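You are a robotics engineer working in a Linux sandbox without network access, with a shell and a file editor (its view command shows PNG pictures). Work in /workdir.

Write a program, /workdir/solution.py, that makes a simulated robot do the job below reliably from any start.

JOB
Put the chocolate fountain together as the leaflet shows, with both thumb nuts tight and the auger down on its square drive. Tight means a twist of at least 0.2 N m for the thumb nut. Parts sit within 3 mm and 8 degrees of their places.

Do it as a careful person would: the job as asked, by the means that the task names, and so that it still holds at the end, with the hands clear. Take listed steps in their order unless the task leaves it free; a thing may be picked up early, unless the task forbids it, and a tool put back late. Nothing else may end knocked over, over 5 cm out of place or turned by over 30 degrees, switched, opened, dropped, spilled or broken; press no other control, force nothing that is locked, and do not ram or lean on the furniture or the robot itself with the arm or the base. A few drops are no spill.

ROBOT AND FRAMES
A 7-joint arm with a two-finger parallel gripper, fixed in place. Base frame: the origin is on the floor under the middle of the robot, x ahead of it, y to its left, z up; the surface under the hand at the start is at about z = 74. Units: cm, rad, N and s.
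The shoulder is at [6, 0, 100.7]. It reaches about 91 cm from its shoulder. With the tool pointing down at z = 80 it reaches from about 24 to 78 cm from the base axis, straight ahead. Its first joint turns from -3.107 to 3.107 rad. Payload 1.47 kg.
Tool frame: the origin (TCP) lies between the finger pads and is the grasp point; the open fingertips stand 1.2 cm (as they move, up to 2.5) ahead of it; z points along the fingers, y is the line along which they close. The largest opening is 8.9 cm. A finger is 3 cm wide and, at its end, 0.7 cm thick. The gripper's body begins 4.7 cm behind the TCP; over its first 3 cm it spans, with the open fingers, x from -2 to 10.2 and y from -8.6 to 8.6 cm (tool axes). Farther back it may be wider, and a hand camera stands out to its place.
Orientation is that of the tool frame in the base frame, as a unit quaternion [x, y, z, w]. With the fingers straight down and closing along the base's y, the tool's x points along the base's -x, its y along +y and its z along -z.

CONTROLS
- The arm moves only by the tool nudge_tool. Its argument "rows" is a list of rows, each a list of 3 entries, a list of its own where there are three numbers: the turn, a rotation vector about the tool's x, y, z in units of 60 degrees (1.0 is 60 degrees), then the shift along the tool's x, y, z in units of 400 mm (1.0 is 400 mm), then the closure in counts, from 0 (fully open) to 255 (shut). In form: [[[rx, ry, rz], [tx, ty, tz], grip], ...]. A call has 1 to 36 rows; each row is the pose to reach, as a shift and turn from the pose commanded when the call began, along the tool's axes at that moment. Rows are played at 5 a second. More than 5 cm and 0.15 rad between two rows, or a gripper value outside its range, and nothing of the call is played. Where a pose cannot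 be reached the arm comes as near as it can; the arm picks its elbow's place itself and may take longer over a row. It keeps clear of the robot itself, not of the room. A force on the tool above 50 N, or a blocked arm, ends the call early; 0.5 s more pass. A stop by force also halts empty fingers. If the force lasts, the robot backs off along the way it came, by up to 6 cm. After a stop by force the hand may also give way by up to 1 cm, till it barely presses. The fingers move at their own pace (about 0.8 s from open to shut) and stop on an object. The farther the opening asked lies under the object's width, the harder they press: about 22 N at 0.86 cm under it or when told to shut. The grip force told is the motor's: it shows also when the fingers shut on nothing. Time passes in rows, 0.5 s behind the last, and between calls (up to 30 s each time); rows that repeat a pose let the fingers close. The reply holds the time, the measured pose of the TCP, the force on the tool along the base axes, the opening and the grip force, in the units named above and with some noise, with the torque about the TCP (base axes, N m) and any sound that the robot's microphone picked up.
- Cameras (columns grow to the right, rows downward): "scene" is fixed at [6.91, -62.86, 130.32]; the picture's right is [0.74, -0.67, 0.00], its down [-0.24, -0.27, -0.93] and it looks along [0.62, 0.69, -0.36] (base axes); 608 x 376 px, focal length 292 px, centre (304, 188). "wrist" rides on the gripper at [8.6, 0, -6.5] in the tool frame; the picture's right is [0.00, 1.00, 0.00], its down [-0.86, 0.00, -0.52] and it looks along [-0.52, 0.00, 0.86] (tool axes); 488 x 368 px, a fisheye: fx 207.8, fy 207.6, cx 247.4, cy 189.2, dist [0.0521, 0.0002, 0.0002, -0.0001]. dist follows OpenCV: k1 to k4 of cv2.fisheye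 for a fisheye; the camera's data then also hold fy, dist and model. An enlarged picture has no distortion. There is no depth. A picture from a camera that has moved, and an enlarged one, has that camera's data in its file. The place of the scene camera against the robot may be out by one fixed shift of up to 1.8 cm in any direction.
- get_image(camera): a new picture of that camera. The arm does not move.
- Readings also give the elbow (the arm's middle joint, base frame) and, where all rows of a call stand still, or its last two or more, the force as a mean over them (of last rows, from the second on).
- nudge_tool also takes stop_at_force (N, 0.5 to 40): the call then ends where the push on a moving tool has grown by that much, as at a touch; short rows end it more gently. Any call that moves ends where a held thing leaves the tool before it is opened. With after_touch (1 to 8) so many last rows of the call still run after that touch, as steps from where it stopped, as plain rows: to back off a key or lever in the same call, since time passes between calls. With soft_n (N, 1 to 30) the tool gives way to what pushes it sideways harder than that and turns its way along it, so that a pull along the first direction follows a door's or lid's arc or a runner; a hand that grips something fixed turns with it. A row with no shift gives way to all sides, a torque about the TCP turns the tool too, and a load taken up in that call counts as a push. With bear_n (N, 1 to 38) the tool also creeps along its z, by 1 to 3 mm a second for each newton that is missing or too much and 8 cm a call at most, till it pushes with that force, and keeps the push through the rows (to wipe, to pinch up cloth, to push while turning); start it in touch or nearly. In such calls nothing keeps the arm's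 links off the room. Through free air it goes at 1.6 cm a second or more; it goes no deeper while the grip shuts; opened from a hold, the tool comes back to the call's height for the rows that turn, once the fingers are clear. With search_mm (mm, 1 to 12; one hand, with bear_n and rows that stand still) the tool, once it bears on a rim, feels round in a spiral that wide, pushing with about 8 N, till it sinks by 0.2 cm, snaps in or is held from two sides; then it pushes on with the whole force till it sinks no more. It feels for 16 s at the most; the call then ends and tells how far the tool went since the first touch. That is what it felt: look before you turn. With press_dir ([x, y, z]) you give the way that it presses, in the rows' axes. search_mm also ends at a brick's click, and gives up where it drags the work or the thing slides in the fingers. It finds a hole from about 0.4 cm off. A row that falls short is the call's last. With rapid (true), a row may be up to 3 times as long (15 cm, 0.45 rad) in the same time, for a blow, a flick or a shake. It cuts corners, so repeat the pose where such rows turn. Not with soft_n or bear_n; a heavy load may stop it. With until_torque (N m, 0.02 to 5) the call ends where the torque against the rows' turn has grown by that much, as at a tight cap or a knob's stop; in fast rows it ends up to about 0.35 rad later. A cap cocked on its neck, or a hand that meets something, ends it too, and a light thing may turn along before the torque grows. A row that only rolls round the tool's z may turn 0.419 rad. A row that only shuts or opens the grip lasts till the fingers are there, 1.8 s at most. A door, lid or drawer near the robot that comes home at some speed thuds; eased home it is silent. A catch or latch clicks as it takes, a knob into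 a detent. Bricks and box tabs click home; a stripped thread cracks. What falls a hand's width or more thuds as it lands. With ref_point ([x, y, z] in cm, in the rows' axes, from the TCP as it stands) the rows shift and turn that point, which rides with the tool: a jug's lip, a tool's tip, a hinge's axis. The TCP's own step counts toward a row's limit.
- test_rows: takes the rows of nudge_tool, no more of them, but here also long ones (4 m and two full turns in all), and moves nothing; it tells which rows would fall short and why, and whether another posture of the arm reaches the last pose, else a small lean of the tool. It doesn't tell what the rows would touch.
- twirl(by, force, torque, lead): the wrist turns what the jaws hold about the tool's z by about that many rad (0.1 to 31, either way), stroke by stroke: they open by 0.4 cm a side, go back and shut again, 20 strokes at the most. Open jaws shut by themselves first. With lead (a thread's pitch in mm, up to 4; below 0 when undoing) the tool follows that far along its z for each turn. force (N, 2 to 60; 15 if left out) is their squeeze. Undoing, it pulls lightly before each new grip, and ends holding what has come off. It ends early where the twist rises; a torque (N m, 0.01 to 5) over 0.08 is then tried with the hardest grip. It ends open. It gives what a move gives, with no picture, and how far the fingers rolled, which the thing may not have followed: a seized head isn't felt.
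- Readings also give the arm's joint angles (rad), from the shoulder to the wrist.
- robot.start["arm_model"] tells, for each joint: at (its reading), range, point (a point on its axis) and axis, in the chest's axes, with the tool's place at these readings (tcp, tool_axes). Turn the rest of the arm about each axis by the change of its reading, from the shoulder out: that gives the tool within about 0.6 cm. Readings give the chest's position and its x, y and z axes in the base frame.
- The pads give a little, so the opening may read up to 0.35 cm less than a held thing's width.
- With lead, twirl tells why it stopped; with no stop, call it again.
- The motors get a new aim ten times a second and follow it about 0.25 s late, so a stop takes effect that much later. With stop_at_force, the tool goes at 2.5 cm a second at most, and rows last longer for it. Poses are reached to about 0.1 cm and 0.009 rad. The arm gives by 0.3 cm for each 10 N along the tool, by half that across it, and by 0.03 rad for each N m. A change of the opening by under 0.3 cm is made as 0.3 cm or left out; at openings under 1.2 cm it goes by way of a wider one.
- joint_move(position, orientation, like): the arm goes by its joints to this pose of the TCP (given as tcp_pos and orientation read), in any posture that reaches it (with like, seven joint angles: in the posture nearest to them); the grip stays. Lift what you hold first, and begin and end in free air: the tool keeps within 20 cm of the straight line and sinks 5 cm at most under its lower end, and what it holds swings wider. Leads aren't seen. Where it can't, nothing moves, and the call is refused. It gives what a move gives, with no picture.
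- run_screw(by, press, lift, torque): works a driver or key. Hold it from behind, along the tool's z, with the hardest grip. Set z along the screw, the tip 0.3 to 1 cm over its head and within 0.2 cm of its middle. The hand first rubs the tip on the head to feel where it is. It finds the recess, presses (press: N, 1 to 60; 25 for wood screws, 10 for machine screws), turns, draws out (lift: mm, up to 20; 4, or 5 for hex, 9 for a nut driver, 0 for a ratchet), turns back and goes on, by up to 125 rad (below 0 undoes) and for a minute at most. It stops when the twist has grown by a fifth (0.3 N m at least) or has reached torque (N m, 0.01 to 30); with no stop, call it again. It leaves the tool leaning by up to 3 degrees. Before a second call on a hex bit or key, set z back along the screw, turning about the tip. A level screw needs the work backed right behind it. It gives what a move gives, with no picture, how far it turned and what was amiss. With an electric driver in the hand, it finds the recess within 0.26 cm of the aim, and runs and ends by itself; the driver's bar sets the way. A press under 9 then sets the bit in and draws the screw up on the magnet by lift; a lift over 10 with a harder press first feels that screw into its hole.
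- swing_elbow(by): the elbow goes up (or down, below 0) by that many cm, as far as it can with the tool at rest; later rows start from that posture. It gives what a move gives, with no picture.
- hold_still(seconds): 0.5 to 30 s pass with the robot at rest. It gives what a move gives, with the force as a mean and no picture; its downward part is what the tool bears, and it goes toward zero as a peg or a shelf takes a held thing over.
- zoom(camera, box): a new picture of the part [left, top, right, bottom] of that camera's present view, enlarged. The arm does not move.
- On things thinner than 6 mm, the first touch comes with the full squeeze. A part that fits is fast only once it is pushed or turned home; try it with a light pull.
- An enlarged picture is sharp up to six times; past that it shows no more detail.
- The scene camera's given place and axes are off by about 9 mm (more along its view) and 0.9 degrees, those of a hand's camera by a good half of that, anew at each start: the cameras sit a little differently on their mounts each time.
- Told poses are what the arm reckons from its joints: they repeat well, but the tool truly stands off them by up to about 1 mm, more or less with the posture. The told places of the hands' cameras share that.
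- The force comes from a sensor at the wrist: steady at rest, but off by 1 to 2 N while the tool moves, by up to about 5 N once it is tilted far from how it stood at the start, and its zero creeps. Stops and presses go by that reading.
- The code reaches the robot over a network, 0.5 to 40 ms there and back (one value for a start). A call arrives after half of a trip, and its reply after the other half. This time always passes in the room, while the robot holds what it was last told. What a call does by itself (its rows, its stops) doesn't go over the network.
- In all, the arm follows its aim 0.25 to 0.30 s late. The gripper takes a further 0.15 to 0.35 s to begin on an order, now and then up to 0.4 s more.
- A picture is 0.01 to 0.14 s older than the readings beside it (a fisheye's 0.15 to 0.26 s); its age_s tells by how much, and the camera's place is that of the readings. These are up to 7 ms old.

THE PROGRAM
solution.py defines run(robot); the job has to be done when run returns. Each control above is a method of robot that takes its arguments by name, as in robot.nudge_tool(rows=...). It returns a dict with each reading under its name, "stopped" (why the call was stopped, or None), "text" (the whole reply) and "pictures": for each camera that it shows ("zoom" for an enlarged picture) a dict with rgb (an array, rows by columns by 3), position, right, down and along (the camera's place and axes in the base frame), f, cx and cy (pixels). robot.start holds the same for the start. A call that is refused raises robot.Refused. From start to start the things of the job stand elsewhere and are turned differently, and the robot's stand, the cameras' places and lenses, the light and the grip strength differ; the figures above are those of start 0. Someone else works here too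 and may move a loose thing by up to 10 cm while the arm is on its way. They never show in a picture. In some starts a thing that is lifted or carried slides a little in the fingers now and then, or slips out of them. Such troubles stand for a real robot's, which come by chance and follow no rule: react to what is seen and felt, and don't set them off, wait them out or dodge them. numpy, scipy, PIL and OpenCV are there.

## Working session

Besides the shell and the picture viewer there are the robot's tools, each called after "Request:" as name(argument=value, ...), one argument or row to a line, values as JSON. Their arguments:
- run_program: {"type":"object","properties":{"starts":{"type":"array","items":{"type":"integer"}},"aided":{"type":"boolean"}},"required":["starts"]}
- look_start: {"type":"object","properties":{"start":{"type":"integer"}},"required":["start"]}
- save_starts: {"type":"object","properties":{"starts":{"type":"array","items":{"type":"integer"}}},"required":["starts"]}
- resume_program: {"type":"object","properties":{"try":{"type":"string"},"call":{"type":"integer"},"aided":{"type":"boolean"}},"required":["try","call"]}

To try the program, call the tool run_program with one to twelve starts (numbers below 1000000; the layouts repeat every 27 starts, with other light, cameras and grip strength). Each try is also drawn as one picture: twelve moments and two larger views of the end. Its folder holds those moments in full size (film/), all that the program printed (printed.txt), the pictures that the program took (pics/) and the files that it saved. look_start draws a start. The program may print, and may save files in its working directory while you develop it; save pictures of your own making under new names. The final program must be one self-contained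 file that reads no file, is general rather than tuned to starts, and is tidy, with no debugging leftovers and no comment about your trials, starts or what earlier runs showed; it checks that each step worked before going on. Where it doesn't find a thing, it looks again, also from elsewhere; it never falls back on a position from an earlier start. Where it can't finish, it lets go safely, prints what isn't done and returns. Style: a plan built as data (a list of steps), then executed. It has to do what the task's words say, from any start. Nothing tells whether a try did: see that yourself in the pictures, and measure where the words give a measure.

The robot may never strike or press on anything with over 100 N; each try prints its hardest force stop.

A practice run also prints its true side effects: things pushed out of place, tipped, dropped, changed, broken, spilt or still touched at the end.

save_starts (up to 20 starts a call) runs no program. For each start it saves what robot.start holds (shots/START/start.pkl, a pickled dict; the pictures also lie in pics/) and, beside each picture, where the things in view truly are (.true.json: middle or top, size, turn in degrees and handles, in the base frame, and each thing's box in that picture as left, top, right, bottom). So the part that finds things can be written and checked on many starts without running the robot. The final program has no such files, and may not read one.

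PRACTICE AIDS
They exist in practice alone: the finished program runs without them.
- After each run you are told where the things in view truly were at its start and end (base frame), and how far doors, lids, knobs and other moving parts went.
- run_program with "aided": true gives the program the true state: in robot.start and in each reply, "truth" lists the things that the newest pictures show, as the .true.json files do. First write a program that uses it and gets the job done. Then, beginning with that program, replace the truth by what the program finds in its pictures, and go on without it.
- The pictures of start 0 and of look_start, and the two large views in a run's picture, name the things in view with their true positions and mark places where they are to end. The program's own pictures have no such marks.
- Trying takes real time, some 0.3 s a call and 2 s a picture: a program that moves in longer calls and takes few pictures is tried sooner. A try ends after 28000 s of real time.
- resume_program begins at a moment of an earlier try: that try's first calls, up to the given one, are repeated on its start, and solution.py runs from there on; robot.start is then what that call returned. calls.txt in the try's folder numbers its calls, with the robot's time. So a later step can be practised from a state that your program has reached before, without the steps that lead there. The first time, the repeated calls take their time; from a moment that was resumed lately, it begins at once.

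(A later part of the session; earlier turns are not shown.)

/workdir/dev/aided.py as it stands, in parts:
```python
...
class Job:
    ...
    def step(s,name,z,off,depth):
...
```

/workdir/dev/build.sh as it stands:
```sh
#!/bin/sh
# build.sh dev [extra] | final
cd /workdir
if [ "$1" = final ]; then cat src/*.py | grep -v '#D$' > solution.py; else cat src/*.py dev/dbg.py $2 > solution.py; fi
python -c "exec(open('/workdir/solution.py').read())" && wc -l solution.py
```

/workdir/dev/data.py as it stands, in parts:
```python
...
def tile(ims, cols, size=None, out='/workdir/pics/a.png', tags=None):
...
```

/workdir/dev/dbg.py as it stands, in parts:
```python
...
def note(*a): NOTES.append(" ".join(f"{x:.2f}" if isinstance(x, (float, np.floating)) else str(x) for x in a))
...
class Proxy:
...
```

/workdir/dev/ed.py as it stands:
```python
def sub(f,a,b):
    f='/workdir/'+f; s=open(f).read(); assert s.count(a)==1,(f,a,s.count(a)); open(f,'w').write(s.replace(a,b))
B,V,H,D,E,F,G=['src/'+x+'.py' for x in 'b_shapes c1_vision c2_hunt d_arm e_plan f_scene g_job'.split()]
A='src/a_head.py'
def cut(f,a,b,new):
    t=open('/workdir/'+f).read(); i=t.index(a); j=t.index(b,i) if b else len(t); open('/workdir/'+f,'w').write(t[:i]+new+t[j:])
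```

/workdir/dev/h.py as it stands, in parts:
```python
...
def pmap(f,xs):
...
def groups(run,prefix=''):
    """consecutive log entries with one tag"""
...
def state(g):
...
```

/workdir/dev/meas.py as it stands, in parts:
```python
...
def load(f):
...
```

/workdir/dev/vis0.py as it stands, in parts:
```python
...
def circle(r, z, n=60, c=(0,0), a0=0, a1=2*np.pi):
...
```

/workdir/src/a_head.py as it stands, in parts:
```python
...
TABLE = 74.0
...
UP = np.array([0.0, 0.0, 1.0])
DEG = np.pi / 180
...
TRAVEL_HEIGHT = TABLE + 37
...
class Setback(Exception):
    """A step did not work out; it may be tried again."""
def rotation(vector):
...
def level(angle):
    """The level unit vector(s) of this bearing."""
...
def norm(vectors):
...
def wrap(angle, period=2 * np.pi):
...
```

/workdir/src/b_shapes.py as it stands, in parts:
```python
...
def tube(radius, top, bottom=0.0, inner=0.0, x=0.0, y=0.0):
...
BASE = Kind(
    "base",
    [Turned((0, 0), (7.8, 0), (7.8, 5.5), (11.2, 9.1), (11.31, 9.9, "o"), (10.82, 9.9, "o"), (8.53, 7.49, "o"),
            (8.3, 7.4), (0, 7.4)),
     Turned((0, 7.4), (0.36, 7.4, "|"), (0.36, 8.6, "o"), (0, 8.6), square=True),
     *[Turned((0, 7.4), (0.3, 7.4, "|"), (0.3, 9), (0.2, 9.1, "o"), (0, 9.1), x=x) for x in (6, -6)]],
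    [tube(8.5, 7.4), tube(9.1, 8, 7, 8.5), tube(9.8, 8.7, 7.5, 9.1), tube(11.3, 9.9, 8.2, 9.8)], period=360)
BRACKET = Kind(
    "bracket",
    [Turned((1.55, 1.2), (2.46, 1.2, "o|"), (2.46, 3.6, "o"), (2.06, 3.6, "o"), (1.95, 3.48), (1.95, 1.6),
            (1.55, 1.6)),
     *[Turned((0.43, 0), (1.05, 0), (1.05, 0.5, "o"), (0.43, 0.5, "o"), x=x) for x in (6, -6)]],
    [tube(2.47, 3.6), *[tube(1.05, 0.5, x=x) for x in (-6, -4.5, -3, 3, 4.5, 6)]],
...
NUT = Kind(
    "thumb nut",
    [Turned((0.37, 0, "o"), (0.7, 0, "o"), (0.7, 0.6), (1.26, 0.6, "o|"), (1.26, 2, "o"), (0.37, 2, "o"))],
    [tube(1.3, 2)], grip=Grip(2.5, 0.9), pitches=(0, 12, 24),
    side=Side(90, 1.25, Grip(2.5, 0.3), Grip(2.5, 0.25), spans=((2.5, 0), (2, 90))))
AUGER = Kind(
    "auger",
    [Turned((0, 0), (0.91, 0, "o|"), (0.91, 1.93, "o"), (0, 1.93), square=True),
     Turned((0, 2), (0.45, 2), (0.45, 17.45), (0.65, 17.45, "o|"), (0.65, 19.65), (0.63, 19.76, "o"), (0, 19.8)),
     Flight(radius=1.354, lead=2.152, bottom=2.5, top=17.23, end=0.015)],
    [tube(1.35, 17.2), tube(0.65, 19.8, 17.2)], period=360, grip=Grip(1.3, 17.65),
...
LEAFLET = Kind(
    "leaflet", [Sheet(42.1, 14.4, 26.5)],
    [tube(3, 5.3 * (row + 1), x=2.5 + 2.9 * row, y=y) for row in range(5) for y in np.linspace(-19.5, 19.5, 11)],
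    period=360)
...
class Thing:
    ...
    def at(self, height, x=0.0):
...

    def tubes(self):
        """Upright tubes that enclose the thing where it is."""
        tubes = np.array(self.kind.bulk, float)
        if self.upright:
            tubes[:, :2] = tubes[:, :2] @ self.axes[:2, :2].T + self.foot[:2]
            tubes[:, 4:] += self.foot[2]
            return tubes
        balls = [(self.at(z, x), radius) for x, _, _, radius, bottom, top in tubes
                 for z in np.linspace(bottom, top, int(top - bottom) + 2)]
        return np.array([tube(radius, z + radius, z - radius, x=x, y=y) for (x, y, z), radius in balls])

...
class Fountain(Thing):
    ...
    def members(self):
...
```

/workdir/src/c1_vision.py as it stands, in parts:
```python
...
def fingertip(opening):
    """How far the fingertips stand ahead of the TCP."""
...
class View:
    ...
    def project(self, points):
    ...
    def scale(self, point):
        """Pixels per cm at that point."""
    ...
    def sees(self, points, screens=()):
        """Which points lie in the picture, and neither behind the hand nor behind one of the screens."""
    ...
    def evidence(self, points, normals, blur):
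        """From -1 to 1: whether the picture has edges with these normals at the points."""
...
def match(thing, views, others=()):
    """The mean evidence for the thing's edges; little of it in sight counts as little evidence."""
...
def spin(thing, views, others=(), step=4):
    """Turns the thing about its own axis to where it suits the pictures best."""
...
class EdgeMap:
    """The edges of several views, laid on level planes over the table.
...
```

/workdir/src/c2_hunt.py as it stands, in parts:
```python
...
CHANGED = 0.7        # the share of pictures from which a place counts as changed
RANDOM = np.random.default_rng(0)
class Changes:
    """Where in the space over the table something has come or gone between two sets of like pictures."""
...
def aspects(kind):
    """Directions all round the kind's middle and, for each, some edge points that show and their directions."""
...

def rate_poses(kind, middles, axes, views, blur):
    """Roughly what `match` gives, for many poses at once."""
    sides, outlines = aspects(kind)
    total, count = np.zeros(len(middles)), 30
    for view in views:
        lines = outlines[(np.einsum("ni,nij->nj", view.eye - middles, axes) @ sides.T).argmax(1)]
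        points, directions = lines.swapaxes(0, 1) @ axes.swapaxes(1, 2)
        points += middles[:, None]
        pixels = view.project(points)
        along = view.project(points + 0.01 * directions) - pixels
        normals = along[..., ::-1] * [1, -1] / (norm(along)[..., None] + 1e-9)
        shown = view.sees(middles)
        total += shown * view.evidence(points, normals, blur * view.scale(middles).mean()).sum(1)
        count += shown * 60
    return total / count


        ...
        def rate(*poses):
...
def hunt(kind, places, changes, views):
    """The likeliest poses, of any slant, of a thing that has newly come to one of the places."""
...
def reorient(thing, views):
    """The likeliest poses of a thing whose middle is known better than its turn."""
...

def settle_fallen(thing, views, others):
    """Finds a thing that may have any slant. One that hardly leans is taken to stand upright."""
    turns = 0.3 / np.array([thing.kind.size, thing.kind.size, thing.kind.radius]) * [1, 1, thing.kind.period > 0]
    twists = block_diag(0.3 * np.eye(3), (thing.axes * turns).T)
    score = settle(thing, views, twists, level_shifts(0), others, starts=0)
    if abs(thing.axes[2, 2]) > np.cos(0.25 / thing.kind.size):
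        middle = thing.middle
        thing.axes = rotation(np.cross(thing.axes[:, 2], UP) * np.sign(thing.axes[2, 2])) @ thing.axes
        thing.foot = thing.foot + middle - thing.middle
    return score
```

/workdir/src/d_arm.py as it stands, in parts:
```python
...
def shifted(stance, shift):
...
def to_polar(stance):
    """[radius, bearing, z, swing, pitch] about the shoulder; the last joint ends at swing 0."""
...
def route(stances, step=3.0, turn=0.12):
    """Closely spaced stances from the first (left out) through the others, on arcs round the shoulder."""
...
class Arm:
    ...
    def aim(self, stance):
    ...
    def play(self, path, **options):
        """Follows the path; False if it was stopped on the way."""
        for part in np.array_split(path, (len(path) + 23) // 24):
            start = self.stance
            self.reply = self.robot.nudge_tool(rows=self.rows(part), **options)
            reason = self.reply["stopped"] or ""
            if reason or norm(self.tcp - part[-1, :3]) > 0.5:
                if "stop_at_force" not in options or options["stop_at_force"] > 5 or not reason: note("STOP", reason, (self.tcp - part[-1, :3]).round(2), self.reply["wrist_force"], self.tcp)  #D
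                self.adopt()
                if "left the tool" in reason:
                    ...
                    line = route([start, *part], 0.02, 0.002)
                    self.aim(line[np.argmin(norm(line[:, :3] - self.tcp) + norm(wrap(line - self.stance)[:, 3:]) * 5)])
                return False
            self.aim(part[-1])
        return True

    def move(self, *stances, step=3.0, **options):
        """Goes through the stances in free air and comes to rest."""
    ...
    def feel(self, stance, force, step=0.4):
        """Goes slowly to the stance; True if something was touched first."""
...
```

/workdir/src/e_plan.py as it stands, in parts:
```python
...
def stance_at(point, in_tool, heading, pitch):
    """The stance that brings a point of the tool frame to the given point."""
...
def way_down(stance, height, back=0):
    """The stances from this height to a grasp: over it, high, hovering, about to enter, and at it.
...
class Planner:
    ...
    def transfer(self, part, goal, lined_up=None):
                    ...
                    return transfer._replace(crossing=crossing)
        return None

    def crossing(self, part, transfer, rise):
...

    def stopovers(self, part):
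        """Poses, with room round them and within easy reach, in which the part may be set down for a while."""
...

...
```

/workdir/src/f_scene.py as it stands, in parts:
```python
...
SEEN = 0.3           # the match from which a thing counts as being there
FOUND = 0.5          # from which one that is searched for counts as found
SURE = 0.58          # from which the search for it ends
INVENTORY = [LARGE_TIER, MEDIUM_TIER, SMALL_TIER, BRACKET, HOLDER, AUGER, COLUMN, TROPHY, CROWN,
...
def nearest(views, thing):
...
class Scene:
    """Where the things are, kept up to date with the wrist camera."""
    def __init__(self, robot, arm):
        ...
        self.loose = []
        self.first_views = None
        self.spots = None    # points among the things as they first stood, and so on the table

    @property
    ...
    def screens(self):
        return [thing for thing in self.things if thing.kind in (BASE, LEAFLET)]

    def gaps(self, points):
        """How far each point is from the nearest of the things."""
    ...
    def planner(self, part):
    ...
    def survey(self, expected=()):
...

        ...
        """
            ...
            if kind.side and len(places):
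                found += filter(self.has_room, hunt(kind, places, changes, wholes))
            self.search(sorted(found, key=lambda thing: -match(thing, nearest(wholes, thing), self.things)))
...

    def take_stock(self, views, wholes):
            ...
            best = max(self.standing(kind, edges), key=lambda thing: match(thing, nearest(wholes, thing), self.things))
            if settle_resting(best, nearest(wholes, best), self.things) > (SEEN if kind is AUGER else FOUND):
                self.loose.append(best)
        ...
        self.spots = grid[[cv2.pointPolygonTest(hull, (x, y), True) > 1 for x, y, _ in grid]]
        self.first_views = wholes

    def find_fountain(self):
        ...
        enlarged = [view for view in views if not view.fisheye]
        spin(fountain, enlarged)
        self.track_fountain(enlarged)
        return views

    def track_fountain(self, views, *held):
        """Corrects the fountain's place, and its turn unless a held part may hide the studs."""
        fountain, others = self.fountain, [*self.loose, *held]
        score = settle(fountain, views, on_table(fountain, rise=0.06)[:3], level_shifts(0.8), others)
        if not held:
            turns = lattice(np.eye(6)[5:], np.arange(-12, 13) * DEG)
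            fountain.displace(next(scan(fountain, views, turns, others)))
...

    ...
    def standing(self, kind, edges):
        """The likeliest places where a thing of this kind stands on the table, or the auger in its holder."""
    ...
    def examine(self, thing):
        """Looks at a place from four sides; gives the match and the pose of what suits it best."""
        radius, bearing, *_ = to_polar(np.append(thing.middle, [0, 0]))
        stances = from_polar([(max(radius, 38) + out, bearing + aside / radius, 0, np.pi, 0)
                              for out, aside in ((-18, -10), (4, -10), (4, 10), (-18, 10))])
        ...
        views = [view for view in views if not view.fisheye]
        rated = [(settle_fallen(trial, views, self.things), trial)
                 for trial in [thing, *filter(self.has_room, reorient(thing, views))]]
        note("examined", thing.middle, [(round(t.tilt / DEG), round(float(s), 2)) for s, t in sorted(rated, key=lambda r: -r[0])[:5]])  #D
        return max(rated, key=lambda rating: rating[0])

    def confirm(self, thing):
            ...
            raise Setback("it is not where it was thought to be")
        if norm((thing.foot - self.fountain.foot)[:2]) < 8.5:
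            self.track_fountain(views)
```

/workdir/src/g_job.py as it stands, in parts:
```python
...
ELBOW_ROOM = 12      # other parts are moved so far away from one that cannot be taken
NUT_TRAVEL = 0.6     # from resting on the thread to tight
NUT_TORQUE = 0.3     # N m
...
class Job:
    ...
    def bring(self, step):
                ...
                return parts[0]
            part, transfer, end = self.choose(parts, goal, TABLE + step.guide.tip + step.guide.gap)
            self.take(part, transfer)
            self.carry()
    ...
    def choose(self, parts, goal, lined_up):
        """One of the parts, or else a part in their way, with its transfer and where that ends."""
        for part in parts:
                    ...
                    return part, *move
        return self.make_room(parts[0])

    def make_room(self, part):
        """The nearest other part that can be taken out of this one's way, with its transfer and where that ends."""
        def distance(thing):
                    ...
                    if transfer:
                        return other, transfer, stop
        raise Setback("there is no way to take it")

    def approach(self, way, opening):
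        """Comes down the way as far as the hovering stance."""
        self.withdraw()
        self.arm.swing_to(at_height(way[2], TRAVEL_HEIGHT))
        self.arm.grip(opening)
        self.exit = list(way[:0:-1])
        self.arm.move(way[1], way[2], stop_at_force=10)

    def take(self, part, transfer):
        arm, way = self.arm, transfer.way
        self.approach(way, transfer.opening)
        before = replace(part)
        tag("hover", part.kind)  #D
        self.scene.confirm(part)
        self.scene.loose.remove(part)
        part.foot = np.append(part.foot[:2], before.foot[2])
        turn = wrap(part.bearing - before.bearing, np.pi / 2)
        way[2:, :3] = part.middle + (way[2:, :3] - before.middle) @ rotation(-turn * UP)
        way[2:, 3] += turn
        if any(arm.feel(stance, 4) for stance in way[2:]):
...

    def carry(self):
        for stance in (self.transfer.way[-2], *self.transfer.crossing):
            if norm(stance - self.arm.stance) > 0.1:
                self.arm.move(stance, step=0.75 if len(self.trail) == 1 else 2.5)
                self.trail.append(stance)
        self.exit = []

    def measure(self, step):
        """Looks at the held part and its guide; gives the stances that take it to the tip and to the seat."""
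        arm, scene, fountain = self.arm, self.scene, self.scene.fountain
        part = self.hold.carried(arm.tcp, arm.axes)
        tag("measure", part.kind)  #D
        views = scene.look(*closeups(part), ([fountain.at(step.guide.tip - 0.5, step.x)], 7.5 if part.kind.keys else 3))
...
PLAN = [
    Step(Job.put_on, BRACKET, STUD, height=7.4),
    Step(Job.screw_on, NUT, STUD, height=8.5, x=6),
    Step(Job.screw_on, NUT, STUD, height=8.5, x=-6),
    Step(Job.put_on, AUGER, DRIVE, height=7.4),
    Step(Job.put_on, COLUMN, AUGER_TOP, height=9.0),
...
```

View /workdir/pics/a.png

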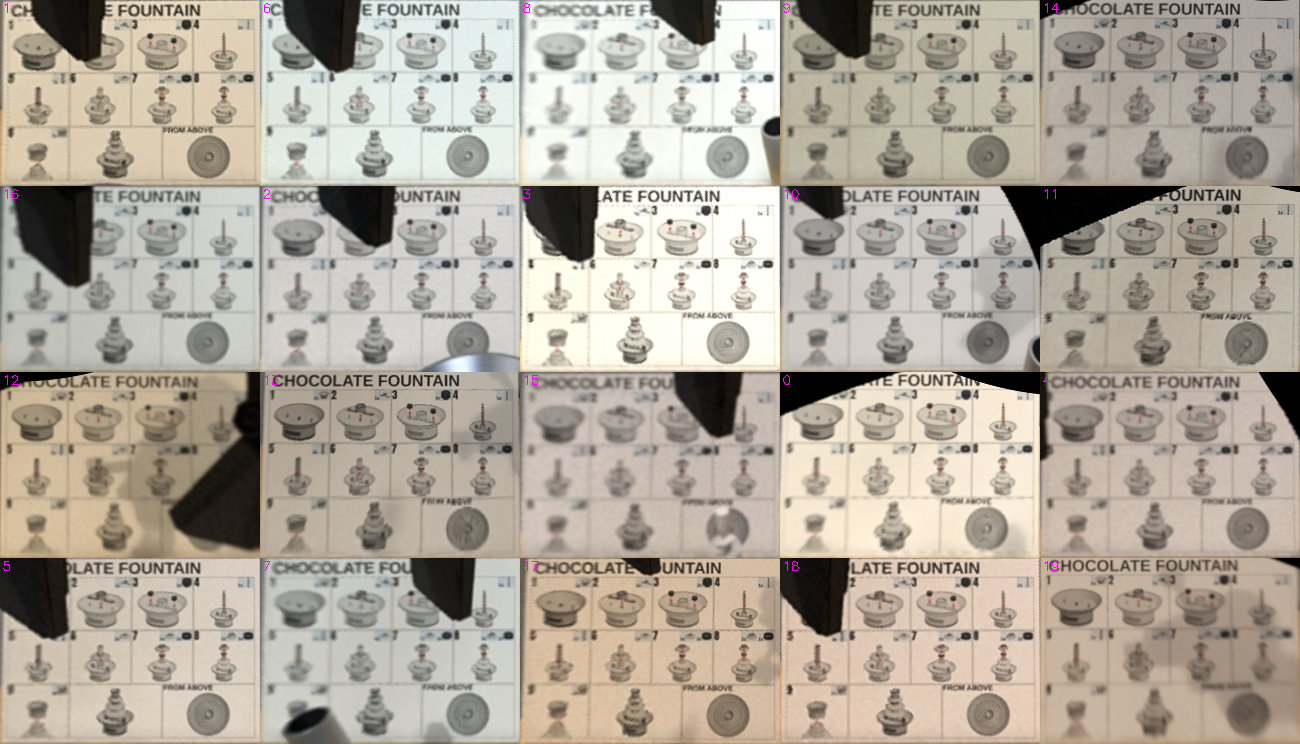

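```bash
cd /workdir/dev; cat > w1.py <<'EOF'
from h import *
g=groups('020_start13','survey')[-1]; V,F,L,p=state(g)
nut=np.array([47.5,11.3,75.2]); ims=[];tags=[]
for i,v in enumerate(V):
    if v.fisheye and v.sees(nut[None],[F])[0]:
        c=v.project(nut); s=5; im=cv2.warpAffine(v.picture['rgb'],np.array([[s,0,130-s*c[0]],[0,s,130-s*c[1]]]),(260,260),flags=cv2.INTER_CUBIC)
        for r,col in ((7.8,(255,0,0)),(8.5,(0,255,0))):
            P=F.foot+r*level(np.arange(0,6.3,.12)); P=P[v.sees(P)&((P-F.foot)@(v.eye-F.foot)>0)]
            for q in (v.project(P)-c)*s+130: cv2.circle(im,tuple(q.round().astype(int).tolist()),1,col,-1)
        ims.append(im); tags.append(f'{i} {norm((v.eye-F.foot)[:2]):.0f}')
tile(ims,5,tags=tags)
EOF
python w1.py
```

```text
(no output)
```

View /workdir/pics/a.png

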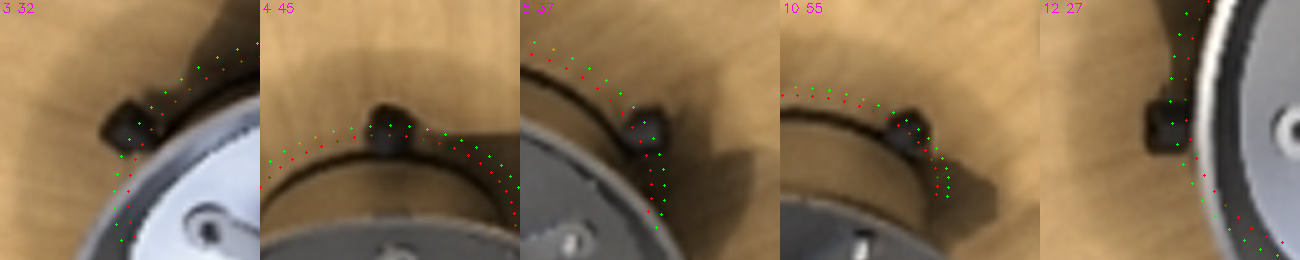

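```bash
cd /workdir/dev; python - <<'EOF'
from ed import *
sub(B,"[tube(8.5, 7.4), tube(9.1, 8, 7, 8.5), tube(9.8, 8.7, 7.5, 9.1), tube(11.3, 9.9, 8.2, 9.8)], period=360)","[tube(7.9, 7.4), tube(8.5, 7.4, 6.5), tube(9.1, 8, 7, 8.5), tube(9.8, 8.7, 7.5, 9.1), tube(11.3, 9.9, 8.2, 9.8)],\n    period=360)")
EOF
cat > w3.py <<'EOF'
from h import *
def one(a):
    r,i,nut=a
    G=groups(r,'survey'); S=Scene(None,None); V,S.fountain,L,p=state(G[i]); S.loose=[t for t in L if t.kind is not NUT or i==1 and norm(t.foot-nut)>9]
    W=[v for v in V if v.fisheye]; W0=[v for v in state(G[0])[0] if v.fisheye]; del G
    edges, changes = EdgeMap(W, 0.2, S.screens), Changes(W0, W, S.screens)
    st=S.standing(NUT,edges); places = changes.places[S.gaps(changes.places) > 0.3]
    hu=list(filter(S.has_room, hunt(NUT, places, changes, W, *([S.screens] if hunt.__code__.co_argcount>4 else []))))
    f=sorted(((match(t,nearest(W,t),S.things),t) for t in st+hu),key=lambda x:-x[0]); out=[]
    while f and len(out)<5: s,t=f[0]; out.append((round(float(s),2),round(float(norm(t.middle-nut))),'s' if t in st else 'h')); f=[x for x in f if norm(x[1].middle-t.middle)>3]
    return r,i,len(places),int((norm(places-nut)<1.5).sum()),changes.at(np.array([nut]))[0].round(2),sum(v.sees(np.array([nut]),S.screens)[0] for v in W),out
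for o in pmap(one,[('020_start13',i,[47.5,11.3,75.2]) for i in (-1,-3,-5)]+[('019_start8',i,[59.7,18.7,75]) for i in (1,2,4)]): print(*o)
EOF
time python w3.py
```

```text
020_start13 -1 425 10 0.83 5 [(0.44, 0, 's'), (0.19, 82, 's'), (0.09, 31, 's')]
020_start13 -3 421 10 0.84 5 [(0.52, 0, 's'), (0.35, 14, 'h'), (0.12, 32, 's'), (0.12, 19, 's')]
020_start13 -5 420 10 0.83 5 [(0.53, 0, 's'), (0.2, 32, 's')]
019_start8 1 443 11 0.81 4 [(0.36, 92, 'h'), (0.31, 0, 's'), (0.19, 29, 's')]
019_start8 2 403 9 0.77 4 [(0.36, 0, 's'), (0.22, 29, 's'), (0.18, 22, 's')]
019_start8 4 447 11 0.8 4 [(0.3, 0, 's'), (0.2, 29, 's'), (0.17, 23, 's')]
real	1m20.884s
user	2m37.766s
sys	0m0.996s
```

```bash
cd /workdir/dev; python - <<'EOF'
from ed import *
cut(H,"def rate_poses(","def settle_fallen(",'''class Hunt:
    """Tries many poses of a kind, each given by its middle and its axes, on the pictures."""

    def __init__(self, kind, views, screens):
        self.kind, self.views, self.screens = kind, views, screens

    def matches(self, middles, axes, blur):
        """Roughly what `match` gives, for all the poses at once."""
        sides, outlines = aspects(self.kind)
        total, count = np.zeros(len(middles)), 45
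        for view in self.views:
            lines = outlines[(np.einsum("ni,nij->nj", view.eye - middles, axes) @ sides.T).argmax(1)]
            points, directions = lines.swapaxes(0, 1) @ axes.swapaxes(1, 2)
            points += middles[:, None]
            pixels = view.project(points)
            along = view.project(points + 0.01 * directions) - pixels
            normals = along[..., ::-1] * [1, -1] / (norm(along)[..., None] + 1e-9)
            shown = view.sees(middles, self.screens)
            total += shown * view.evidence(points, normals, blur * view.scale(middles).mean()).sum(1)
            count += shown * points.shape[1]
        return total / count

    def evolve(self, middles, axes, rate, sizes):
        """Improves the poses by trial. After each round only so many of the best, unlike each other, are kept."""
        kind, scores = self.kind, rate(middles, axes)
        for size, trials in zip([*sizes, None], [12] * len(sizes) + [0]):
            order = np.argsort(-scores)
            niches = np.round(np.hstack([middles, 2 * axes[:, :, 2], axes[:, :, 0] * (kind.period > 0)]))
            best = order[np.sort(np.unique(niches[order], axis=0, return_index=True)[1])[:size]]
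            middles, axes, scores = middles[best], axes[best], scores[best]
            for _ in range(trials):
                steps = RANDOM.normal(size=(len(best), 6)) * np.exp(RANDOM.uniform(-3.5, 0, (len(best), 6)))
                moved = middles + np.einsum("nij,nj->ni", axes, steps[:, :3])
                turned = axes @ rotation(1.5 * steps[:, 3:] / [kind.size, kind.size, kind.radius])
                rated = rate(moved, turned)
                better = rated > scores
                middles[better], axes[better], scores[better] = moved[better], turned[better], rated[better]
        return middles, axes

    def sharpen(self, middles, axes, prior):
        """The things, best first, that come of drawing the poses onto the pictures' edges."""
        for blur, sizes in ((0.22, (800, 500, 300, 200)), (0.15, (150, 100, 100, 60)), (0.1, (60, 40, 20, 20))):
            middles, axes = self.evolve(middles, axes, lambda *poses: prior(*poses) + self.matches(*poses, blur), sizes)
        feet = middles - axes[:, :, 2] * self.kind.height / 2
        return [Thing(self.kind, *pose) for pose in zip(feet, axes)]

    def among(self, places, changes):
        """The likeliest poses, of any slant, of a thing that has newly come to one of the places."""
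        skin = aspects(self.kind)[1][::30, 0, ::7].reshape(-1, 3)

        def prior(middles, axes):
            points = middles[:, None] + skin @ axes.swapaxes(1, 2)
            return changes.at(points).clip(max=CHANGED).mean(1) - (TABLE - 0.2 - points[..., 2].min(1)).clip(0) / 5

        batches = []
        for _ in range(10):
            middles = RANDOM.choice(places, 2000) + RANDOM.uniform(-0.5, 0.5, (2000, 3))
            axes = Rotation.random(2000, RANDOM).as_matrix()
            if self.kind.size > 4.5:
                middles, axes = self.evolve(middles, axes, prior, (400, 200, 200))
            best = np.argsort(-prior(middles, axes) - self.matches(middles, axes, 0.3))[:80]
            batches.append((middles[best], axes[best]))
        return self.sharpen(*map(np.vstack, zip(*batches)), prior)

    def around(self, thing):
        """The likeliest poses of a thing whose middle is known better than its turn."""
        turns = Rotation.concatenate([Rotation.create_group("D24"), Rotation.random(500, RANDOM)]).as_matrix()
        return self.sharpen(thing.middle + RANDOM.normal(0, 0.2, (len(turns), 3)), thing.axes @ turns,
                            lambda middles, _: -(norm(middles - thing.middle) / 6) ** 4)


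''')
sub(F,"filter(self.has_room, hunt(kind, places, changes, wholes))","filter(self.has_room, Hunt(kind, wholes, self.screens).among(places, changes))")
sub(F,'''        rated = [(settle_fallen(trial, views, self.things), trial)
                 for trial in [thing, *filter(self.has_room, reorient(thing, views))]]
''','''        trials = [thing, *filter(self.has_room, Hunt(thing.kind, views, self.screens).around(thing))]
        rated = [(settle_fallen(trial, views, self.things), trial) for trial in trials]
''')
sub(F,'''        radius, bearing, *_ = to_polar(np.append(thing.middle, [0, 0]))
''','''        away = 0.8 * (thing.middle - self.fountain.foot) * self.fountain.overhangs(thing.middle)
        radius, bearing, *_ = to_polar(np.append(thing.middle + away, [0, 0]))
''')
sub(F,'''        return [thing for thing in self.things if thing.kind in (BASE, LEAFLET)]
''','''        """The things that are large enough to hide others."""
        return [thing for thing in self.fountain.members() + self.loose if thing.kind in (BASE, LEAFLET)]
''')
sub(F,'''        self.first_views = None
''','''        self.first_views = None
        self.home = None     # where the fountain first stood
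''')
sub(F,"        self.first_views = wholes\n","        self.first_views, self.home = wholes, self.fountain.foot\n")
sub(B,'''    def tubes(self):
        return np.vstack([member''','''    def overhangs(self, point):
        """Whether the point lies under the bowl's rim, or nearly so."""
        return norm((point - self.foot)[:2]) < BASE.radius + 3 and point[2] < self.foot[2] + 6

    def tubes(self):
        return np.vstack([member''')
sub(E,'''    def stopovers(self, part):''','''    def pushing_way(self, point):
        """The best way down for the shut fingers' tips to the point, or None."""
        ways = [way_down(stance_at(point, fingertip(0) * UP, heading * DEG, pitch * DEG), TRAVEL_HEIGHT)
                for heading, pitch in product(range(0, 360, 20), (0, 25, -25))]
        costs = self.costs([route(way, 4) for way in ways], 0)
        return ways[costs.argmin()] if np.isfinite(costs.min()) else None

    def stopovers(self, part):''')
sub(G,'''                        return other, transfer, stop
        raise Setback("there is no way to take it")
''','''                        return other, transfer, stop
        return None

    def uncover(self, part):
        """Slides the fountain, by a push on its rim, a little way off a part that lies under it."""
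        arm, scene, fountain = self.arm, self.scene, self.scene.fountain
        goals = scene.home + LEEWAY * level(np.arange(0, 360, 20) * DEG)
        goals = goals[(norm(goals - part.middle) > norm(fountain.foot - part.middle) + 2)
                      & (gaps(goals + 8 * UP, scene.planner(fountain).obstacles).min(1) > BASE.radius + 0.3)]
        for goal in sorted(goals, key=lambda goal: -norm(goal - part.middle)):
            shift = (goal - fountain.foot) * [1, 1, 0]
            ahead = shift / norm(shift)
            way = scene.planner(part).pushing_way(fountain.at(BASE.height - 1.6) - (BASE.radius + 2.5) * ahead)
            if way is not None:
                self.approach(way, 0)
                if arm.feel(way[-1], 4) or not arm.feel(shifted(way[-1], 3 * ahead), 3, 0.2):
                    raise Setback("the bowl's rim is not felt where it should be")
                arm.feel(shifted(arm.stance, shift), 20, 0.3)
                note("PUSHED", shift, arm.tcp - way[-1, :3], arm.reply["wrist_force"])  #D
                self.exit = [shifted(arm.stance, 3 * UP - 2 * ahead), *self.exit]
                return
''')
sub(G,"        return self.make_room(parts[0])\n","        return None\n")
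sub(G,'"""One of the parts, or else a part in their way, with its transfer and where that ends."""','"""One of the parts with its next transfer and where that ends, or None."""')
sub(G,'''"""The nearest other part that can be taken out of this one's way, with its transfer and where that ends."""''','''"""Another part with a transfer that takes it out of this one's way and where that ends, or None."""''')
sub(G,'''            part, transfer, end = self.choose(parts, goal, TABLE + step.guide.tip + step.guide.gap)
''','''            move = self.choose(parts, goal, TABLE + step.guide.tip + step.guide.gap) or self.make_room(parts[0])
            if not move:
                if fountain.overhangs(parts[0].middle):
                    self.uncover(parts[0])
                raise Setback("there was no way to take it")
            part, transfer, end = move
''')
sub(G,'''NUT_TRAVEL = 0.6 ''','''LEEWAY = 4.0         # and the fountain so far from where it stood
NUT_TRAVEL = 0.6 ''')
s=open('w3.py').read().replace("hunt(NUT, places, changes, W, *([S.screens] if hunt.__code__.co_argcount>4 else []))","Hunt(NUT,W,S.screens).among(places,changes)").replace("for t in st+hu)","for t in hu)"); open('w3.py','w').write(s)
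EOF
time python w3.py; grep -n "joint_move" ../runs/019_start8/calls.txt | sed -n 1,14p | cut -c1-60; grep -n "joint_move" ../runs/020_start13/moves.txt | cut -c1-50 | sed -n 12,20p; grep SETBACK ../runs/020_start13/notes.txt | head -3
```

```text
020_start13 -1 432 10 0.83 5 [(0.5, 0, 'h')]
020_start13 -3 428 10 0.84 5 [(0.51, 0, 'h')]
020_start13 -5 428 10 0.83 5 [(0.49, 0, 'h')]
019_start8 1 448 11 0.81 4 [(0.3, 0, 'h')]
019_start8 2 409 9 0.77 4 [(0.2, 0, 'h')]
019_start8 4 454 11 0.8 4 [(0.35, 0, 'h')]
3:3 8.6 s joint_move
20:20 35.1 s joint_move
42:42 94.0 s joint_move
74:74 153.3 s joint_move
86:86 187.7 s joint_move
103:103 215.2 s joint_move
124:124 273.4 s joint_move
137:137 282.2 s joint_move
146:146 289.7 s joint_move
159:159 301.1 s joint_move
173:173 315.8 s joint_move
201:201 369.5 s joint_move
264:264 686.8 s joint_move
281:281 714.8 s joint_move
120:214 joint_move 456.9 examine thumb nut [52.0, 
137:235 joint_move 503.9 done thumb nut [51.96, -2
155:263 joint_move 556.6 done thumb nut [45.38, -3
213:325 joint_move 878.7 tight thumb nut [51.12, 3
225:339 joint_move 917.5 survey [40.38, -24.11, 10
234:356 joint_move 945.7 survey [34.99, 13.48, 108
243:377 joint_move 1004.7 examine thumb nut [35.98
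248:390 joint_move 1015.5 examine thumb nut [36.0,
253:403 joint_move 1028.9 examine thumb nut [26.79
SETBACK thumb nut practice drop 183.40
SETBACK thumb nut practice drop 908.90
SETBACK thumb nut it is nowhere to be seen 1048.70
real	1m29.641s
user	2m54.315s
sys	0m0.762s
```

```bash
cd /workdir; python - <<'EOF'
import pickle,glob
s=pickle.load(open(glob.glob('/workdir/shots/*/start.pkl')[0],'rb'))
open('dev/resume.py','w').write("_p=Proxy.__init__\ndef _pi(s,r):\n    _p(s,r); s.start=dict(r.start); s.start.setdefault('arm_model',%r)\nProxy.__init__=_pi\ndel PLAN[4:]\n"%s['arm_model'])
EOF
dev/build.sh dev dev/resume.py; sed -n 84,86p runs/019_start8/calls.txt; sed -n 337,339p runs/020_start13/calls.txt
```

```text
1865 solution.py
84 181.8 s nudge_tool
85 184.8 s nudge_tool
86 187.7 s joint_move
337 910.9 s nudge_tool
338 913.3 s nudge_tool
339 917.5 s joint_move
```

Request:
resume_program(
  try="019_start8",
  call=85,
  aided=true,
)

```text
start 8: the program ran to its end; ended at 1581 s after 515 calls; force stops 0; side effects: none; picture: runs/021_start8/film.png
truly, at the start (base frame, cm): fountain base middle [49.8, 18.4, 78.9], turned -84.0 degrees; column bracket middle [51.8, -5.2, 75.8], turned -84.0 degrees; white auger middle [64.9, -2.9, 84.5], turned -80.0 degrees; steel column middle [71.1, 4.9, 82.5], turned 5.0 degrees; large tier middle [56.0, 40.2, 75.4], turned -83.0 degrees; black spacer middle [40.2, -1.9, 74.9], turned -104.0 degrees; medium tier middle [40.2, 38.4, 75.4], turned 178.0 degrees; black spacer middle [68.1, 14.0, 74.9], turned 83.0 degrees; small tier middle [40.2, -13.0, 75.4], turned 50.0 degrees; steel crown middle [40.8, 50.2, 75.5], turned -103.0 degrees; thumb nut middle [29.4, 43.7, 75.0], turned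 -101.0 degrees; thumb nut middle [64.3, 21.1, 75.0], turned -36.0 degrees; auger holder middle [64.9, -2.9, 75.5], turned -80.0 degrees
truly, at the end (base frame, cm): fountain base middle [46.7, 18.2, 78.9], turned -84.0 degrees; column bracket middle [46.8, 18.2, 83.2], turned -84.0 degrees; white auger middle [46.7, 18.2, 91.3], turned -83.0 degrees; steel column middle [71.1, 4.9, 82.5], turned 5.0 degrees; large tier middle [56.0, 40.2, 75.4], turned -83.0 degrees; black spacer middle [40.2, -1.9, 74.9], turned -104.0 degrees; medium tier middle [40.2, 38.4, 75.4], turned 178.0 degrees; black spacer middle [51.9, -6.0, 74.9], turned 83.0 degrees; small tier middle [40.2, -13.0, 75.4], turned 50.0 degrees; steel crown middle [40.8, 50.2, 75.5], turned -103.0 degrees; thumb nut middle [46.1, 24.2, 82.9], turned -166.0 degrees; thumb nut middle [47.4, 12.3, 82.9], turned -132.0 degrees
thumb nut: it is nowhere to be seen
thumb nut: there was no way to take it
thumb nut: the hand was stopped on its way up
thumb nut: there was no way to take it
thumb nut: the hand was stopped on its way up
The fountain is assembled.
```

Request:
resume_program(
  try="020_start13",
  call=338,
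  aided=true,
)

```text
start 13: the program ran to its end; ended at 2791 s after 825 calls; force stops 0; side effects: none; picture: runs/022_start13/film.png
truly, at the start (base frame, cm): fountain base middle [46.4, 2.5, 78.9], turned 80.0 degrees; column bracket middle [49.9, -23.4, 75.8], turned -78.0 degrees; white auger middle [60.3, -15.7, 84.5], turned -93.0 degrees; steel column middle [65.9, -29.1, 82.5], turned 70.0 degrees; large tier middle [56.7, 27.8, 75.4], turned -76.0 degrees; black spacer middle [64.6, -3.4, 74.9], turned 111.0 degrees; medium tier middle [38.5, 26.7, 75.4], turned -100.0 degrees; black spacer middle [66.5, 11.2, 74.9], turned -160.0 degrees; small tier middle [40.0, -19.1, 75.4], turned 88.0 degrees; steel crown middle [42.4, 38.4, 75.5], turned -83.0 degrees; thumb nut middle [35.4, 37.2, 75.0], turned -127.0 degrees; thumb nut middle [54.1, 40.1, 75.0], turned -115.0 degrees; auger holder middle [60.3, -15.7, 75.5], turned -93.0 degrees; silver trophy middle [46.6, -37.3, 78.4], turned -89.0 degrees
truly, at the end (base frame, cm): fountain base middle [48.4, 10.0, 78.9], turned 93.0 degrees; column bracket middle [48.4, 10.0, 83.2], turned -87.0 degrees; white auger middle [60.3, -15.7, 84.5], turned -93.0 degrees; steel column middle [65.9, -29.1, 82.5], turned 70.0 degrees; large tier middle [56.7, 27.8, 75.4], turned -76.0 degrees; black spacer middle [64.6, -3.4, 74.9], turned 111.0 degrees; medium tier middle [38.5, 26.7, 75.4], turned -100.0 degrees; black spacer middle [66.5, 11.2, 74.9], turned -160.0 degrees; small tier middle [40.0, -19.1, 75.4], turned 88.0 degrees; steel crown middle [42.4, 38.4, 75.5], turned -83.0 degrees; thumb nut middle [48.7, 4.0, 82.9], turned 122.0 degrees; thumb nut middle [48.1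, 16.0, 82.9], turned 99.0 degrees
thumb nut: it does not go down onto its seat
thumb nut: it is not down on its seat
thumb nut: the hand was stopped on its way
thumb nut: it is not down on its seat
thumb nut: it slipped out of the fingers
thumb nut: it is not down on its seat
thumb nut: the hand was stopped on its way
thumb nut: it slipped out of the fingers
Not fitted: thumb nut, thumb nut, auger
```

```bash
cd /workdir/runs; grep -E "SETBACK|found|PUSHED|STOP|PLAN|FITTED|POSTURE" 021_start8/notes.txt | cut -c1-210 | head -24; echo; grep -E "SETBACK|found|PUSHED|STOP|PLAN|FITTED|measure" 022_start13/notes.txt | cut -c1-170 | head -12; grep -A6 -m1 "w2\.4" 022_start13/moves.txt | cut -c1-200
```

```text
found bracket 0.74 0 [-0.08 -0.08  0.08] y-0.3 t0
found thumb nut 0.49 0 [-0.1  -0.04  0.19] y0.0 t0
FITTED bracket [ 0.05 -0.02  0.06]
PLAN thumb nut fit 8.30 1.60 [ 50.  62.  77. 258.   0.] [ 50.  29.  86. 251.   0.] 0.00 [(15, 5), (0, 14), (16, 14)]
FITTED thumb nut [-0.13 -0.02  0.  ]
SETBACK thumb nut it is nowhere to be seen 697.90
found thumb nut 0.53 0 [-0.1  -0.02  0.18] y0.0 t0
PLAN spacer stand 16.80 1.60 [64. 13. 77. 27.  0.] [46. -7. 77. 47.  0.] 0.00 [(21, 15), (0, 5), (6, 5)]
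STOP stopped in row 9: the force on the tool changed by as much as was asked; the commanded pose now lies on the row's line, as far along as the tool got [ 3.28 -0.09  1.  ] [-0.2, -0.9, 0.0] [61.68 18.29 85.77
PUSHED [-4.02 -0.01 -0.  ] [-1.91 -0.09  1.  ] [-0.2, -0.9, 0.0]
SETBACK thumb nut there was no way to take it 944.90
STOP  [-0.86 -0.34  1.04] [-0.2, -0.6, -0.1] [ 60.82  17.43 112.04]
POSTURE 304 swing_elbow 949.2 done spacer [60.82, 17.43, 112.02] q[0.26, 0.38, 0.072, 1.11, -0.028, 1.625, -1.412] F[-0.2, -0.6, -0.2] w0.0 ['out of reach, approached as far as the arm can: row 1']
SETBACK thumb nut the hand was stopped on its way up 949.20
STOP  [ 0.68 -0.07  0.4 ] [12.2, 0.8, 1.1] [59.06 18.31 85.19]
PUSHED [-3.87 -0.01 -0.  ] [-4.38 -0.07  0.4 ] [12.2, 0.8, 1.1]
SETBACK thumb nut there was no way to take it 1065.40
STOP  [-0.31  0.16 -0.46] [-0.1, -0.6, 0.0] [ 61.22  17.93 110.54]
POSTURE 352 swing_elbow 1069.7 survey [61.23, 17.93, 110.52] q[0.272, 0.443, 0.063, 1.051, -0.024, 1.663, -1.428] F[0.0, -0.5, -0.1] w0.0 ['out of reach, approached as far as the arm can: row 1']
SETBACK thumb nut the hand was stopped on its way up 1069.70
PLAN thumb nut fit 21.60 1.60 [ 57.  19.  78. 164.  12.] [43. 16. 86. 84. 12.] 0.00 [(0, 14), (0, 14), (14, 14)]
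FITTED thumb nut [-0.01 -0.03 -0.03]
PLAN auger fit 1.70 1.60 [59. -3. 95. 80. 25.] [ 44.  23. 102.  47.  25.] 0.00 [(11, 6), (0, 14), (17, 14)]
FITTED auger [-0.05 -0.06  0.1 ]

found bracket 0.60 0 [ 0.02 -0.14  0.11] y1.1 t0
found thumb nut 0.67 90 [ 0.   -0.14  0.15] y-0.0 t90
found thumb nut 0.28 107 [ -7.19 -14.68  -7.34] y-0.0 t0
FITTED bracket [0.05 0.09 0.03]
PLAN thumb nut stand 19.80 1.60 [ 44.  17.  77.  53. -45.] [ 52. -32.  77.  42.  45.] 6.00 [(40, 15), (0, 6), (6, 6)]
PLAN thumb nut fit 9.50 1.60 [ 53. -30.  77. 300.   0.] [ 40.  -5.  86. 275.   0.] 0.00 [(12, 4), (0, 14), (12, 14)]
PLAN thumb nut fit 9.60 1.60 [ 54. -30.  77. 310.   0.] [ 40.  -5.  86. 275.   0.] 0.00 [(12, 4), (0, 14), (12, 14)]
measure thumb nut 0.59 0.71 0.63 moved [ 0.06  0.01 -0.  ] tilt 0.24 err [ 0.07 -0.19  0.01] y-0.0 t0 guide [ 0.96 -0.26  0.12] y9.1 t0
measure thumb nut 0.48 0.70 0.63 moved [0.02 0.03 0.03] tilt 0.21 err [ 0.07 -0.12  0.04] y-0.0 t0 guide [ 0.79 -0.25  0.1 ] y7.4 t0
measure thumb nut 0.60 0.73 0.65 moved [-0.04 -0.    0.02] tilt 0.21 err [-0.01 -0.12  0.09] y-0.0 t0 guide [ 0.73 -0.21  0.1 ] y7.1 t0
measure thumb nut 0.47 0.72 0.62 moved [-0.02  0.02 -0.02] tilt 0.22 err [ 0.06 -0.08  0.11] y-0.0 t0 guide [ 0.86 -0.25  0.07] y8.2 t0
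measure thumb nut 0.60 0.75 0.65 moved [ 0.01 -0.04  0.02] tilt 0.40 err [ 0.04 -0.13  0.08] y-0.0 t0 guide [ 0.87 -0.27  0.1 ] y8.4 t0
478 nudge_tool 2013.0 hover thumb nut [47.37, 8.51, 85.47] q[0.272, 0.077, 0.012, 2.286, -0.244, 0.892, -0.944] F[-1.3, 0.2, 2.8] w2.48 []
479 nudge_tool 2014.8 hover thumb nut [46.91, 7.99, 87.01] q[0.269, 0.04, 0.012, 2.278, -0.236, 0.951, -0.956] F[-0.5, -5.2, -16.7] w2.44 []
480 nudge_tool 2017.5 hover thumb nut [47.4, 8.5, 88.01] q[0.272, 0.021, 0.017, 2.276, -0.243, 0.942, -0.953] F[0.8, 0.3, 0.6] w4.04 []
481 nudge_tool 2020.3 hover thumb nut [47.27, 8.5, 111.01] q[0.274, -0.106, 0.035, 1.744, -0.182, 1.604, -1.077] F[0.7, 0.4, 0.3] w4.04 []
482 nudge_tool 2023.1 hover thumb nut [47.28, 8.5, 110.99] q[0.274, -0.106, 0.035, 1.744, -0.182, 1.604, -1.077] F[0.7, 0.3, 0.3] w8.88 []
483 joint_move 2027.2 survey [40.38, -24.11, 109.02] q[-0.672, -0.293, -0.061, 2.033, 0.236, 1.304, 1.925] F[0.5, 0.0, 0.7] w8.88 []
484 nudge_tool 2028.4 survey [40.42, -24.1, 108.96] q[-0.67, -0.291, -0.059, 2.032, 0.232, 1.304, 1.925] F[0.7, 0.3, 0.7] w8.88 []
```

```bash
cd /workdir/runs; grep -B6 -A1 -m1 "^304 " 021_start8/moves.txt | sed 's/q\[[^]]*\]//' | cut -c1-330; grep -B5 -m1 "^352 " 021_start8/moves.txt | sed 's/q\[[^]]*\]//' | cut -c1-250; python - <<'EOF'
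import glob,re,collections,numpy as np
D=collections.defaultdict(list)
for f in glob.glob('019*/moves.txt')+glob.glob('020*/moves.txt'):
    R=[re.match(r'\d+ (\S+) \S+ (.*?) (\[.*?\]) q.*? F(\[.*?\]) w(\S+)',l) for l in open(f)]
    R=[(m[2],np.array(eval(m[3])),np.array(eval(m[4])),float(m[5])) for m in R if m]
    for a,b,c in zip(R,R[1:],R[2:]):
        if b[0].startswith('hover') and .6<a[3]-b[3]<2 and c[1][2]>b[1][2]+2 and abs(c[3]-b[3])<.2: D[b[0]].append(round(float(np.linalg.norm(c[2]-b[2])),1))
for k,v in D.items(): print(k,len(v),np.median(v),sorted(v)[-5:])
EOF
```

```text
298 nudge_tool 927.6 done spacer [61.68, 17.81, 110.99]  F[-0.1, -0.6, 0.0] w0.0 []
299 nudge_tool 936.3 done spacer [63.6, 18.39, 91.79]  F[-0.2, -0.6, 0.0] w0.0 []
300 nudge_tool 940.4 done spacer [63.58, 18.35, 84.8]  F[-0.3, -0.6, -0.1] w0.0 []
301 nudge_tool 942.7 done spacer [62.42, 18.37, 84.79]  F[0.5, -0.5, -0.5] w0.0 ["stopped in row 9: the force on the tool changed by as much as was asked; the commanded pose now lies on the row's line, as far along as the tool got"]
302 nudge_tool 944.9 done spacer [61.68, 18.29, 85.77]  F[-0.2, -0.9, 0.0] w0.0 ["stopped in row 9: the force on the tool changed by as much as was asked; the commanded pose now lies on the row's line, as far along as the tool got"]
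303 nudge_tool 948.4 done spacer [60.82, 17.43, 112.04]  F[-0.2, -0.6, -0.1] w0.0 []
304 swing_elbow 949.2 done spacer [60.82, 17.43, 112.02]  F[-0.2, -0.6, -0.2] w0.0 ['out of reach, approached as far as the arm can: row 1']
305 nudge_tool 951.0 done spacer [60.85, 17.44, 112.03]  F[-0.3, -0.5, -0.1] w8.88 []
347 nudge_tool 1055.9 survey [63.39, 18.4, 91.79]  F[-0.1, -0.5, 0.1] w0.0 []
348 nudge_tool 1060.0 survey [63.44, 18.42, 84.77]  F[-0.2, -0.6, 0.1] w0.0 []
349 nudge_tool 1062.2 survey [62.26, 18.43, 84.79]  F[0.5, -0.5, -0.2] w0.0 ["stopped in row 8: the force on the tool changed by as much as was asked; the commanded pose now lies on the row's line, as far along as the tool got"]
350 nudge_tool 1065.4 survey [59.06, 18.31, 85.19]  F[12.2, 0.8, 1.1] w0.0 []
351 nudge_tool 1068.9 survey [61.22, 17.93, 110.54]  F[-0.1, -0.6, 0.0] w0.0 []
352 swing_elbow 1069.7 survey [61.23, 17.93, 110.52]  F[0.0, -0.5, -0.1] w0.0 ['out of reach, approached as far as the arm can: row 1']
hover bracket 19 1.4 [1.8, 1.8, 1.9, 2.5, 3.1]
hover thumb nut 44 0.4 [0.7, 0.7, 0.7, 0.8, 0.9]
hover auger 14 0.5 [0.6, 0.7, 0.7, 0.9, 1.0]
hover column 21 1.7 [1.9, 2.0, 2.0, 2.1, 2.1]
hover large tier 16 1.5 [3.5, 3.5, 4.1, 4.2, 4.6]
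hover spacer 41 0.4 [0.9, 0.9, 1.0, 2.8, 4.0]
hover medium tier 40 1.3 [4.0, 4.4, 4.5, 5.4, 6.6]
hover small tier 13 0.8 [1.1, 1.2, 1.6, 2.5, 3.7]
hover crown 18 0.6 [0.7, 1.4, 3.2, 3.2, 3.3]
```

```bash
cd /workdir/dev; python - <<'EOF'
from ed import *
sub(F,'''and its turn unless a held part may hide the studs."""''','''and its turn unless the bracket is held over the studs."""''')
sub(F,"        if not held:\n","        if not any(part.kind is BRACKET for part in held):\n")
sub(F,"        if norm((thing.foot - self.fountain.foot)[:2]) < 8.5:\n","        if norm((thing.foot - self.fountain.foot)[:2]) < 7:\n")
sub(F,'''        spin(fountain, enlarged)
''','''        yaw = fountain.yaw
        spin(fountain, enlarged)
        fountain.axes = rotation((yaw + wrap(fountain.yaw - yaw, np.pi)) * UP)    # the studs keep their order
''')
sub(F,"FOUND = 0.5          # from which one that is searched for counts as found\nSURE = 0.58          # from which the search for it ends","FOUND = 0.46         # from which one that is searched for counts as found\nSURE = 0.56          # from which the search for it ends")
sub(F,"(SEEN if kind is AUGER else FOUND)","(SEEN if kind is AUGER else SURE)")
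sub(D,'''                    self.aim(line[np.argmin(norm(line[:, :3] - self.tcp) + norm(wrap(line - self.stance)[:, 3:]) * 5)])
''','''                    aim = line[np.argmin(norm(line[:, :3] - self.tcp) + 5 * norm(wrap(line - self.stance)[:, 3:]))]
                    if norm(aim[:3] - self.tcp) < 0.5:    # else the hand has given way
                        self.aim(aim)
''')
sub(G,'''                arm.feel(shifted(arm.stance, shift), 20, 0.3)
''','''                arm.feel(shifted(arm.stance, shift), 28, 0.3)
''')
sub(G,"                self.exit = [shifted(arm.stance, 3 * UP - 2 * ahead), *self.exit]\n","                arm.feel(shifted(arm.stance, -2.5 * ahead), 28)\n")
cut(G,"    def carry(self):","    def measure(",'''    def carry(self):
        arm, lifted = self.arm, self.transfer.way[-2]
        if arm.feel(lifted, 10, 0.5):
            raise Setback("it does not come free")
        self.trail.append(lifted)
        for stance in self.transfer.crossing:
            if norm(stance - arm.stance) > 0.1:
                arm.move(stance, step=2.5)
                self.trail.append(stance)
        self.exit = []

''')
EOF
cd ..; dev/build.sh dev dev/resume.py
```

```text
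1873 solution.py
```

Request:
resume_program(
  try="019_start8",
  call=85,
  aided=true,
)

```text
start 8: the program ran to its end; ended at 1347 s after 374 calls; force stops 0; side effects: none; picture: runs/023_start8/film.png
truly, at the start (base frame, cm): fountain base middle [49.8, 18.4, 78.9], turned -84.0 degrees; column bracket middle [51.8, -5.2, 75.8], turned -84.0 degrees; white auger middle [64.9, -2.9, 84.5], turned -80.0 degrees; steel column middle [71.1, 4.9, 82.5], turned 5.0 degrees; large tier middle [56.0, 40.2, 75.4], turned -83.0 degrees; black spacer middle [40.2, -1.9, 74.9], turned -104.0 degrees; medium tier middle [40.2, 38.4, 75.4], turned 178.0 degrees; black spacer middle [68.1, 14.0, 74.9], turned 83.0 degrees; small tier middle [40.2, -13.0, 75.4], turned 50.0 degrees; steel crown middle [40.8, 50.2, 75.5], turned -103.0 degrees; thumb nut middle [29.4, 43.7, 75.0], turned -101.0 degrees; thumb nut middle [64.3, 21.1, 75.0], turned -36.0 degrees; auger holder middle [64.9, -2.9, 75.5], turned -80.0 degrees
truly, at the end (base frame, cm): fountain base middle [46.5, 18.6, 78.9], turned -85.0 degrees; column bracket middle [46.6, 18.6, 83.2], turned -85.0 degrees; white auger middle [46.4, 18.6, 91.3], turned -85.0 degrees; steel column middle [71.1, 4.9, 82.5], turned 5.0 degrees; large tier middle [56.0, 40.2, 75.4], turned -83.0 degrees; black spacer middle [40.2, -1.9, 74.9], turned -104.0 degrees; medium tier middle [40.2, 38.4, 75.4], turned 178.0 degrees; black spacer middle [51.9, -6.1, 74.9], turned 83.0 degrees; small tier middle [40.2, -13.0, 75.4], turned 50.0 degrees; steel crown middle [40.8, 50.2, 75.5], turned -103.0 degrees; thumb nut middle [47.0, 12.6, 82.9], turned -169.0 degrees; thumb nut middle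 [46.0, 24.5, 82.9], turned 39.0 degrees
thumb nut: there was no way to take it
The fountain is assembled.
```

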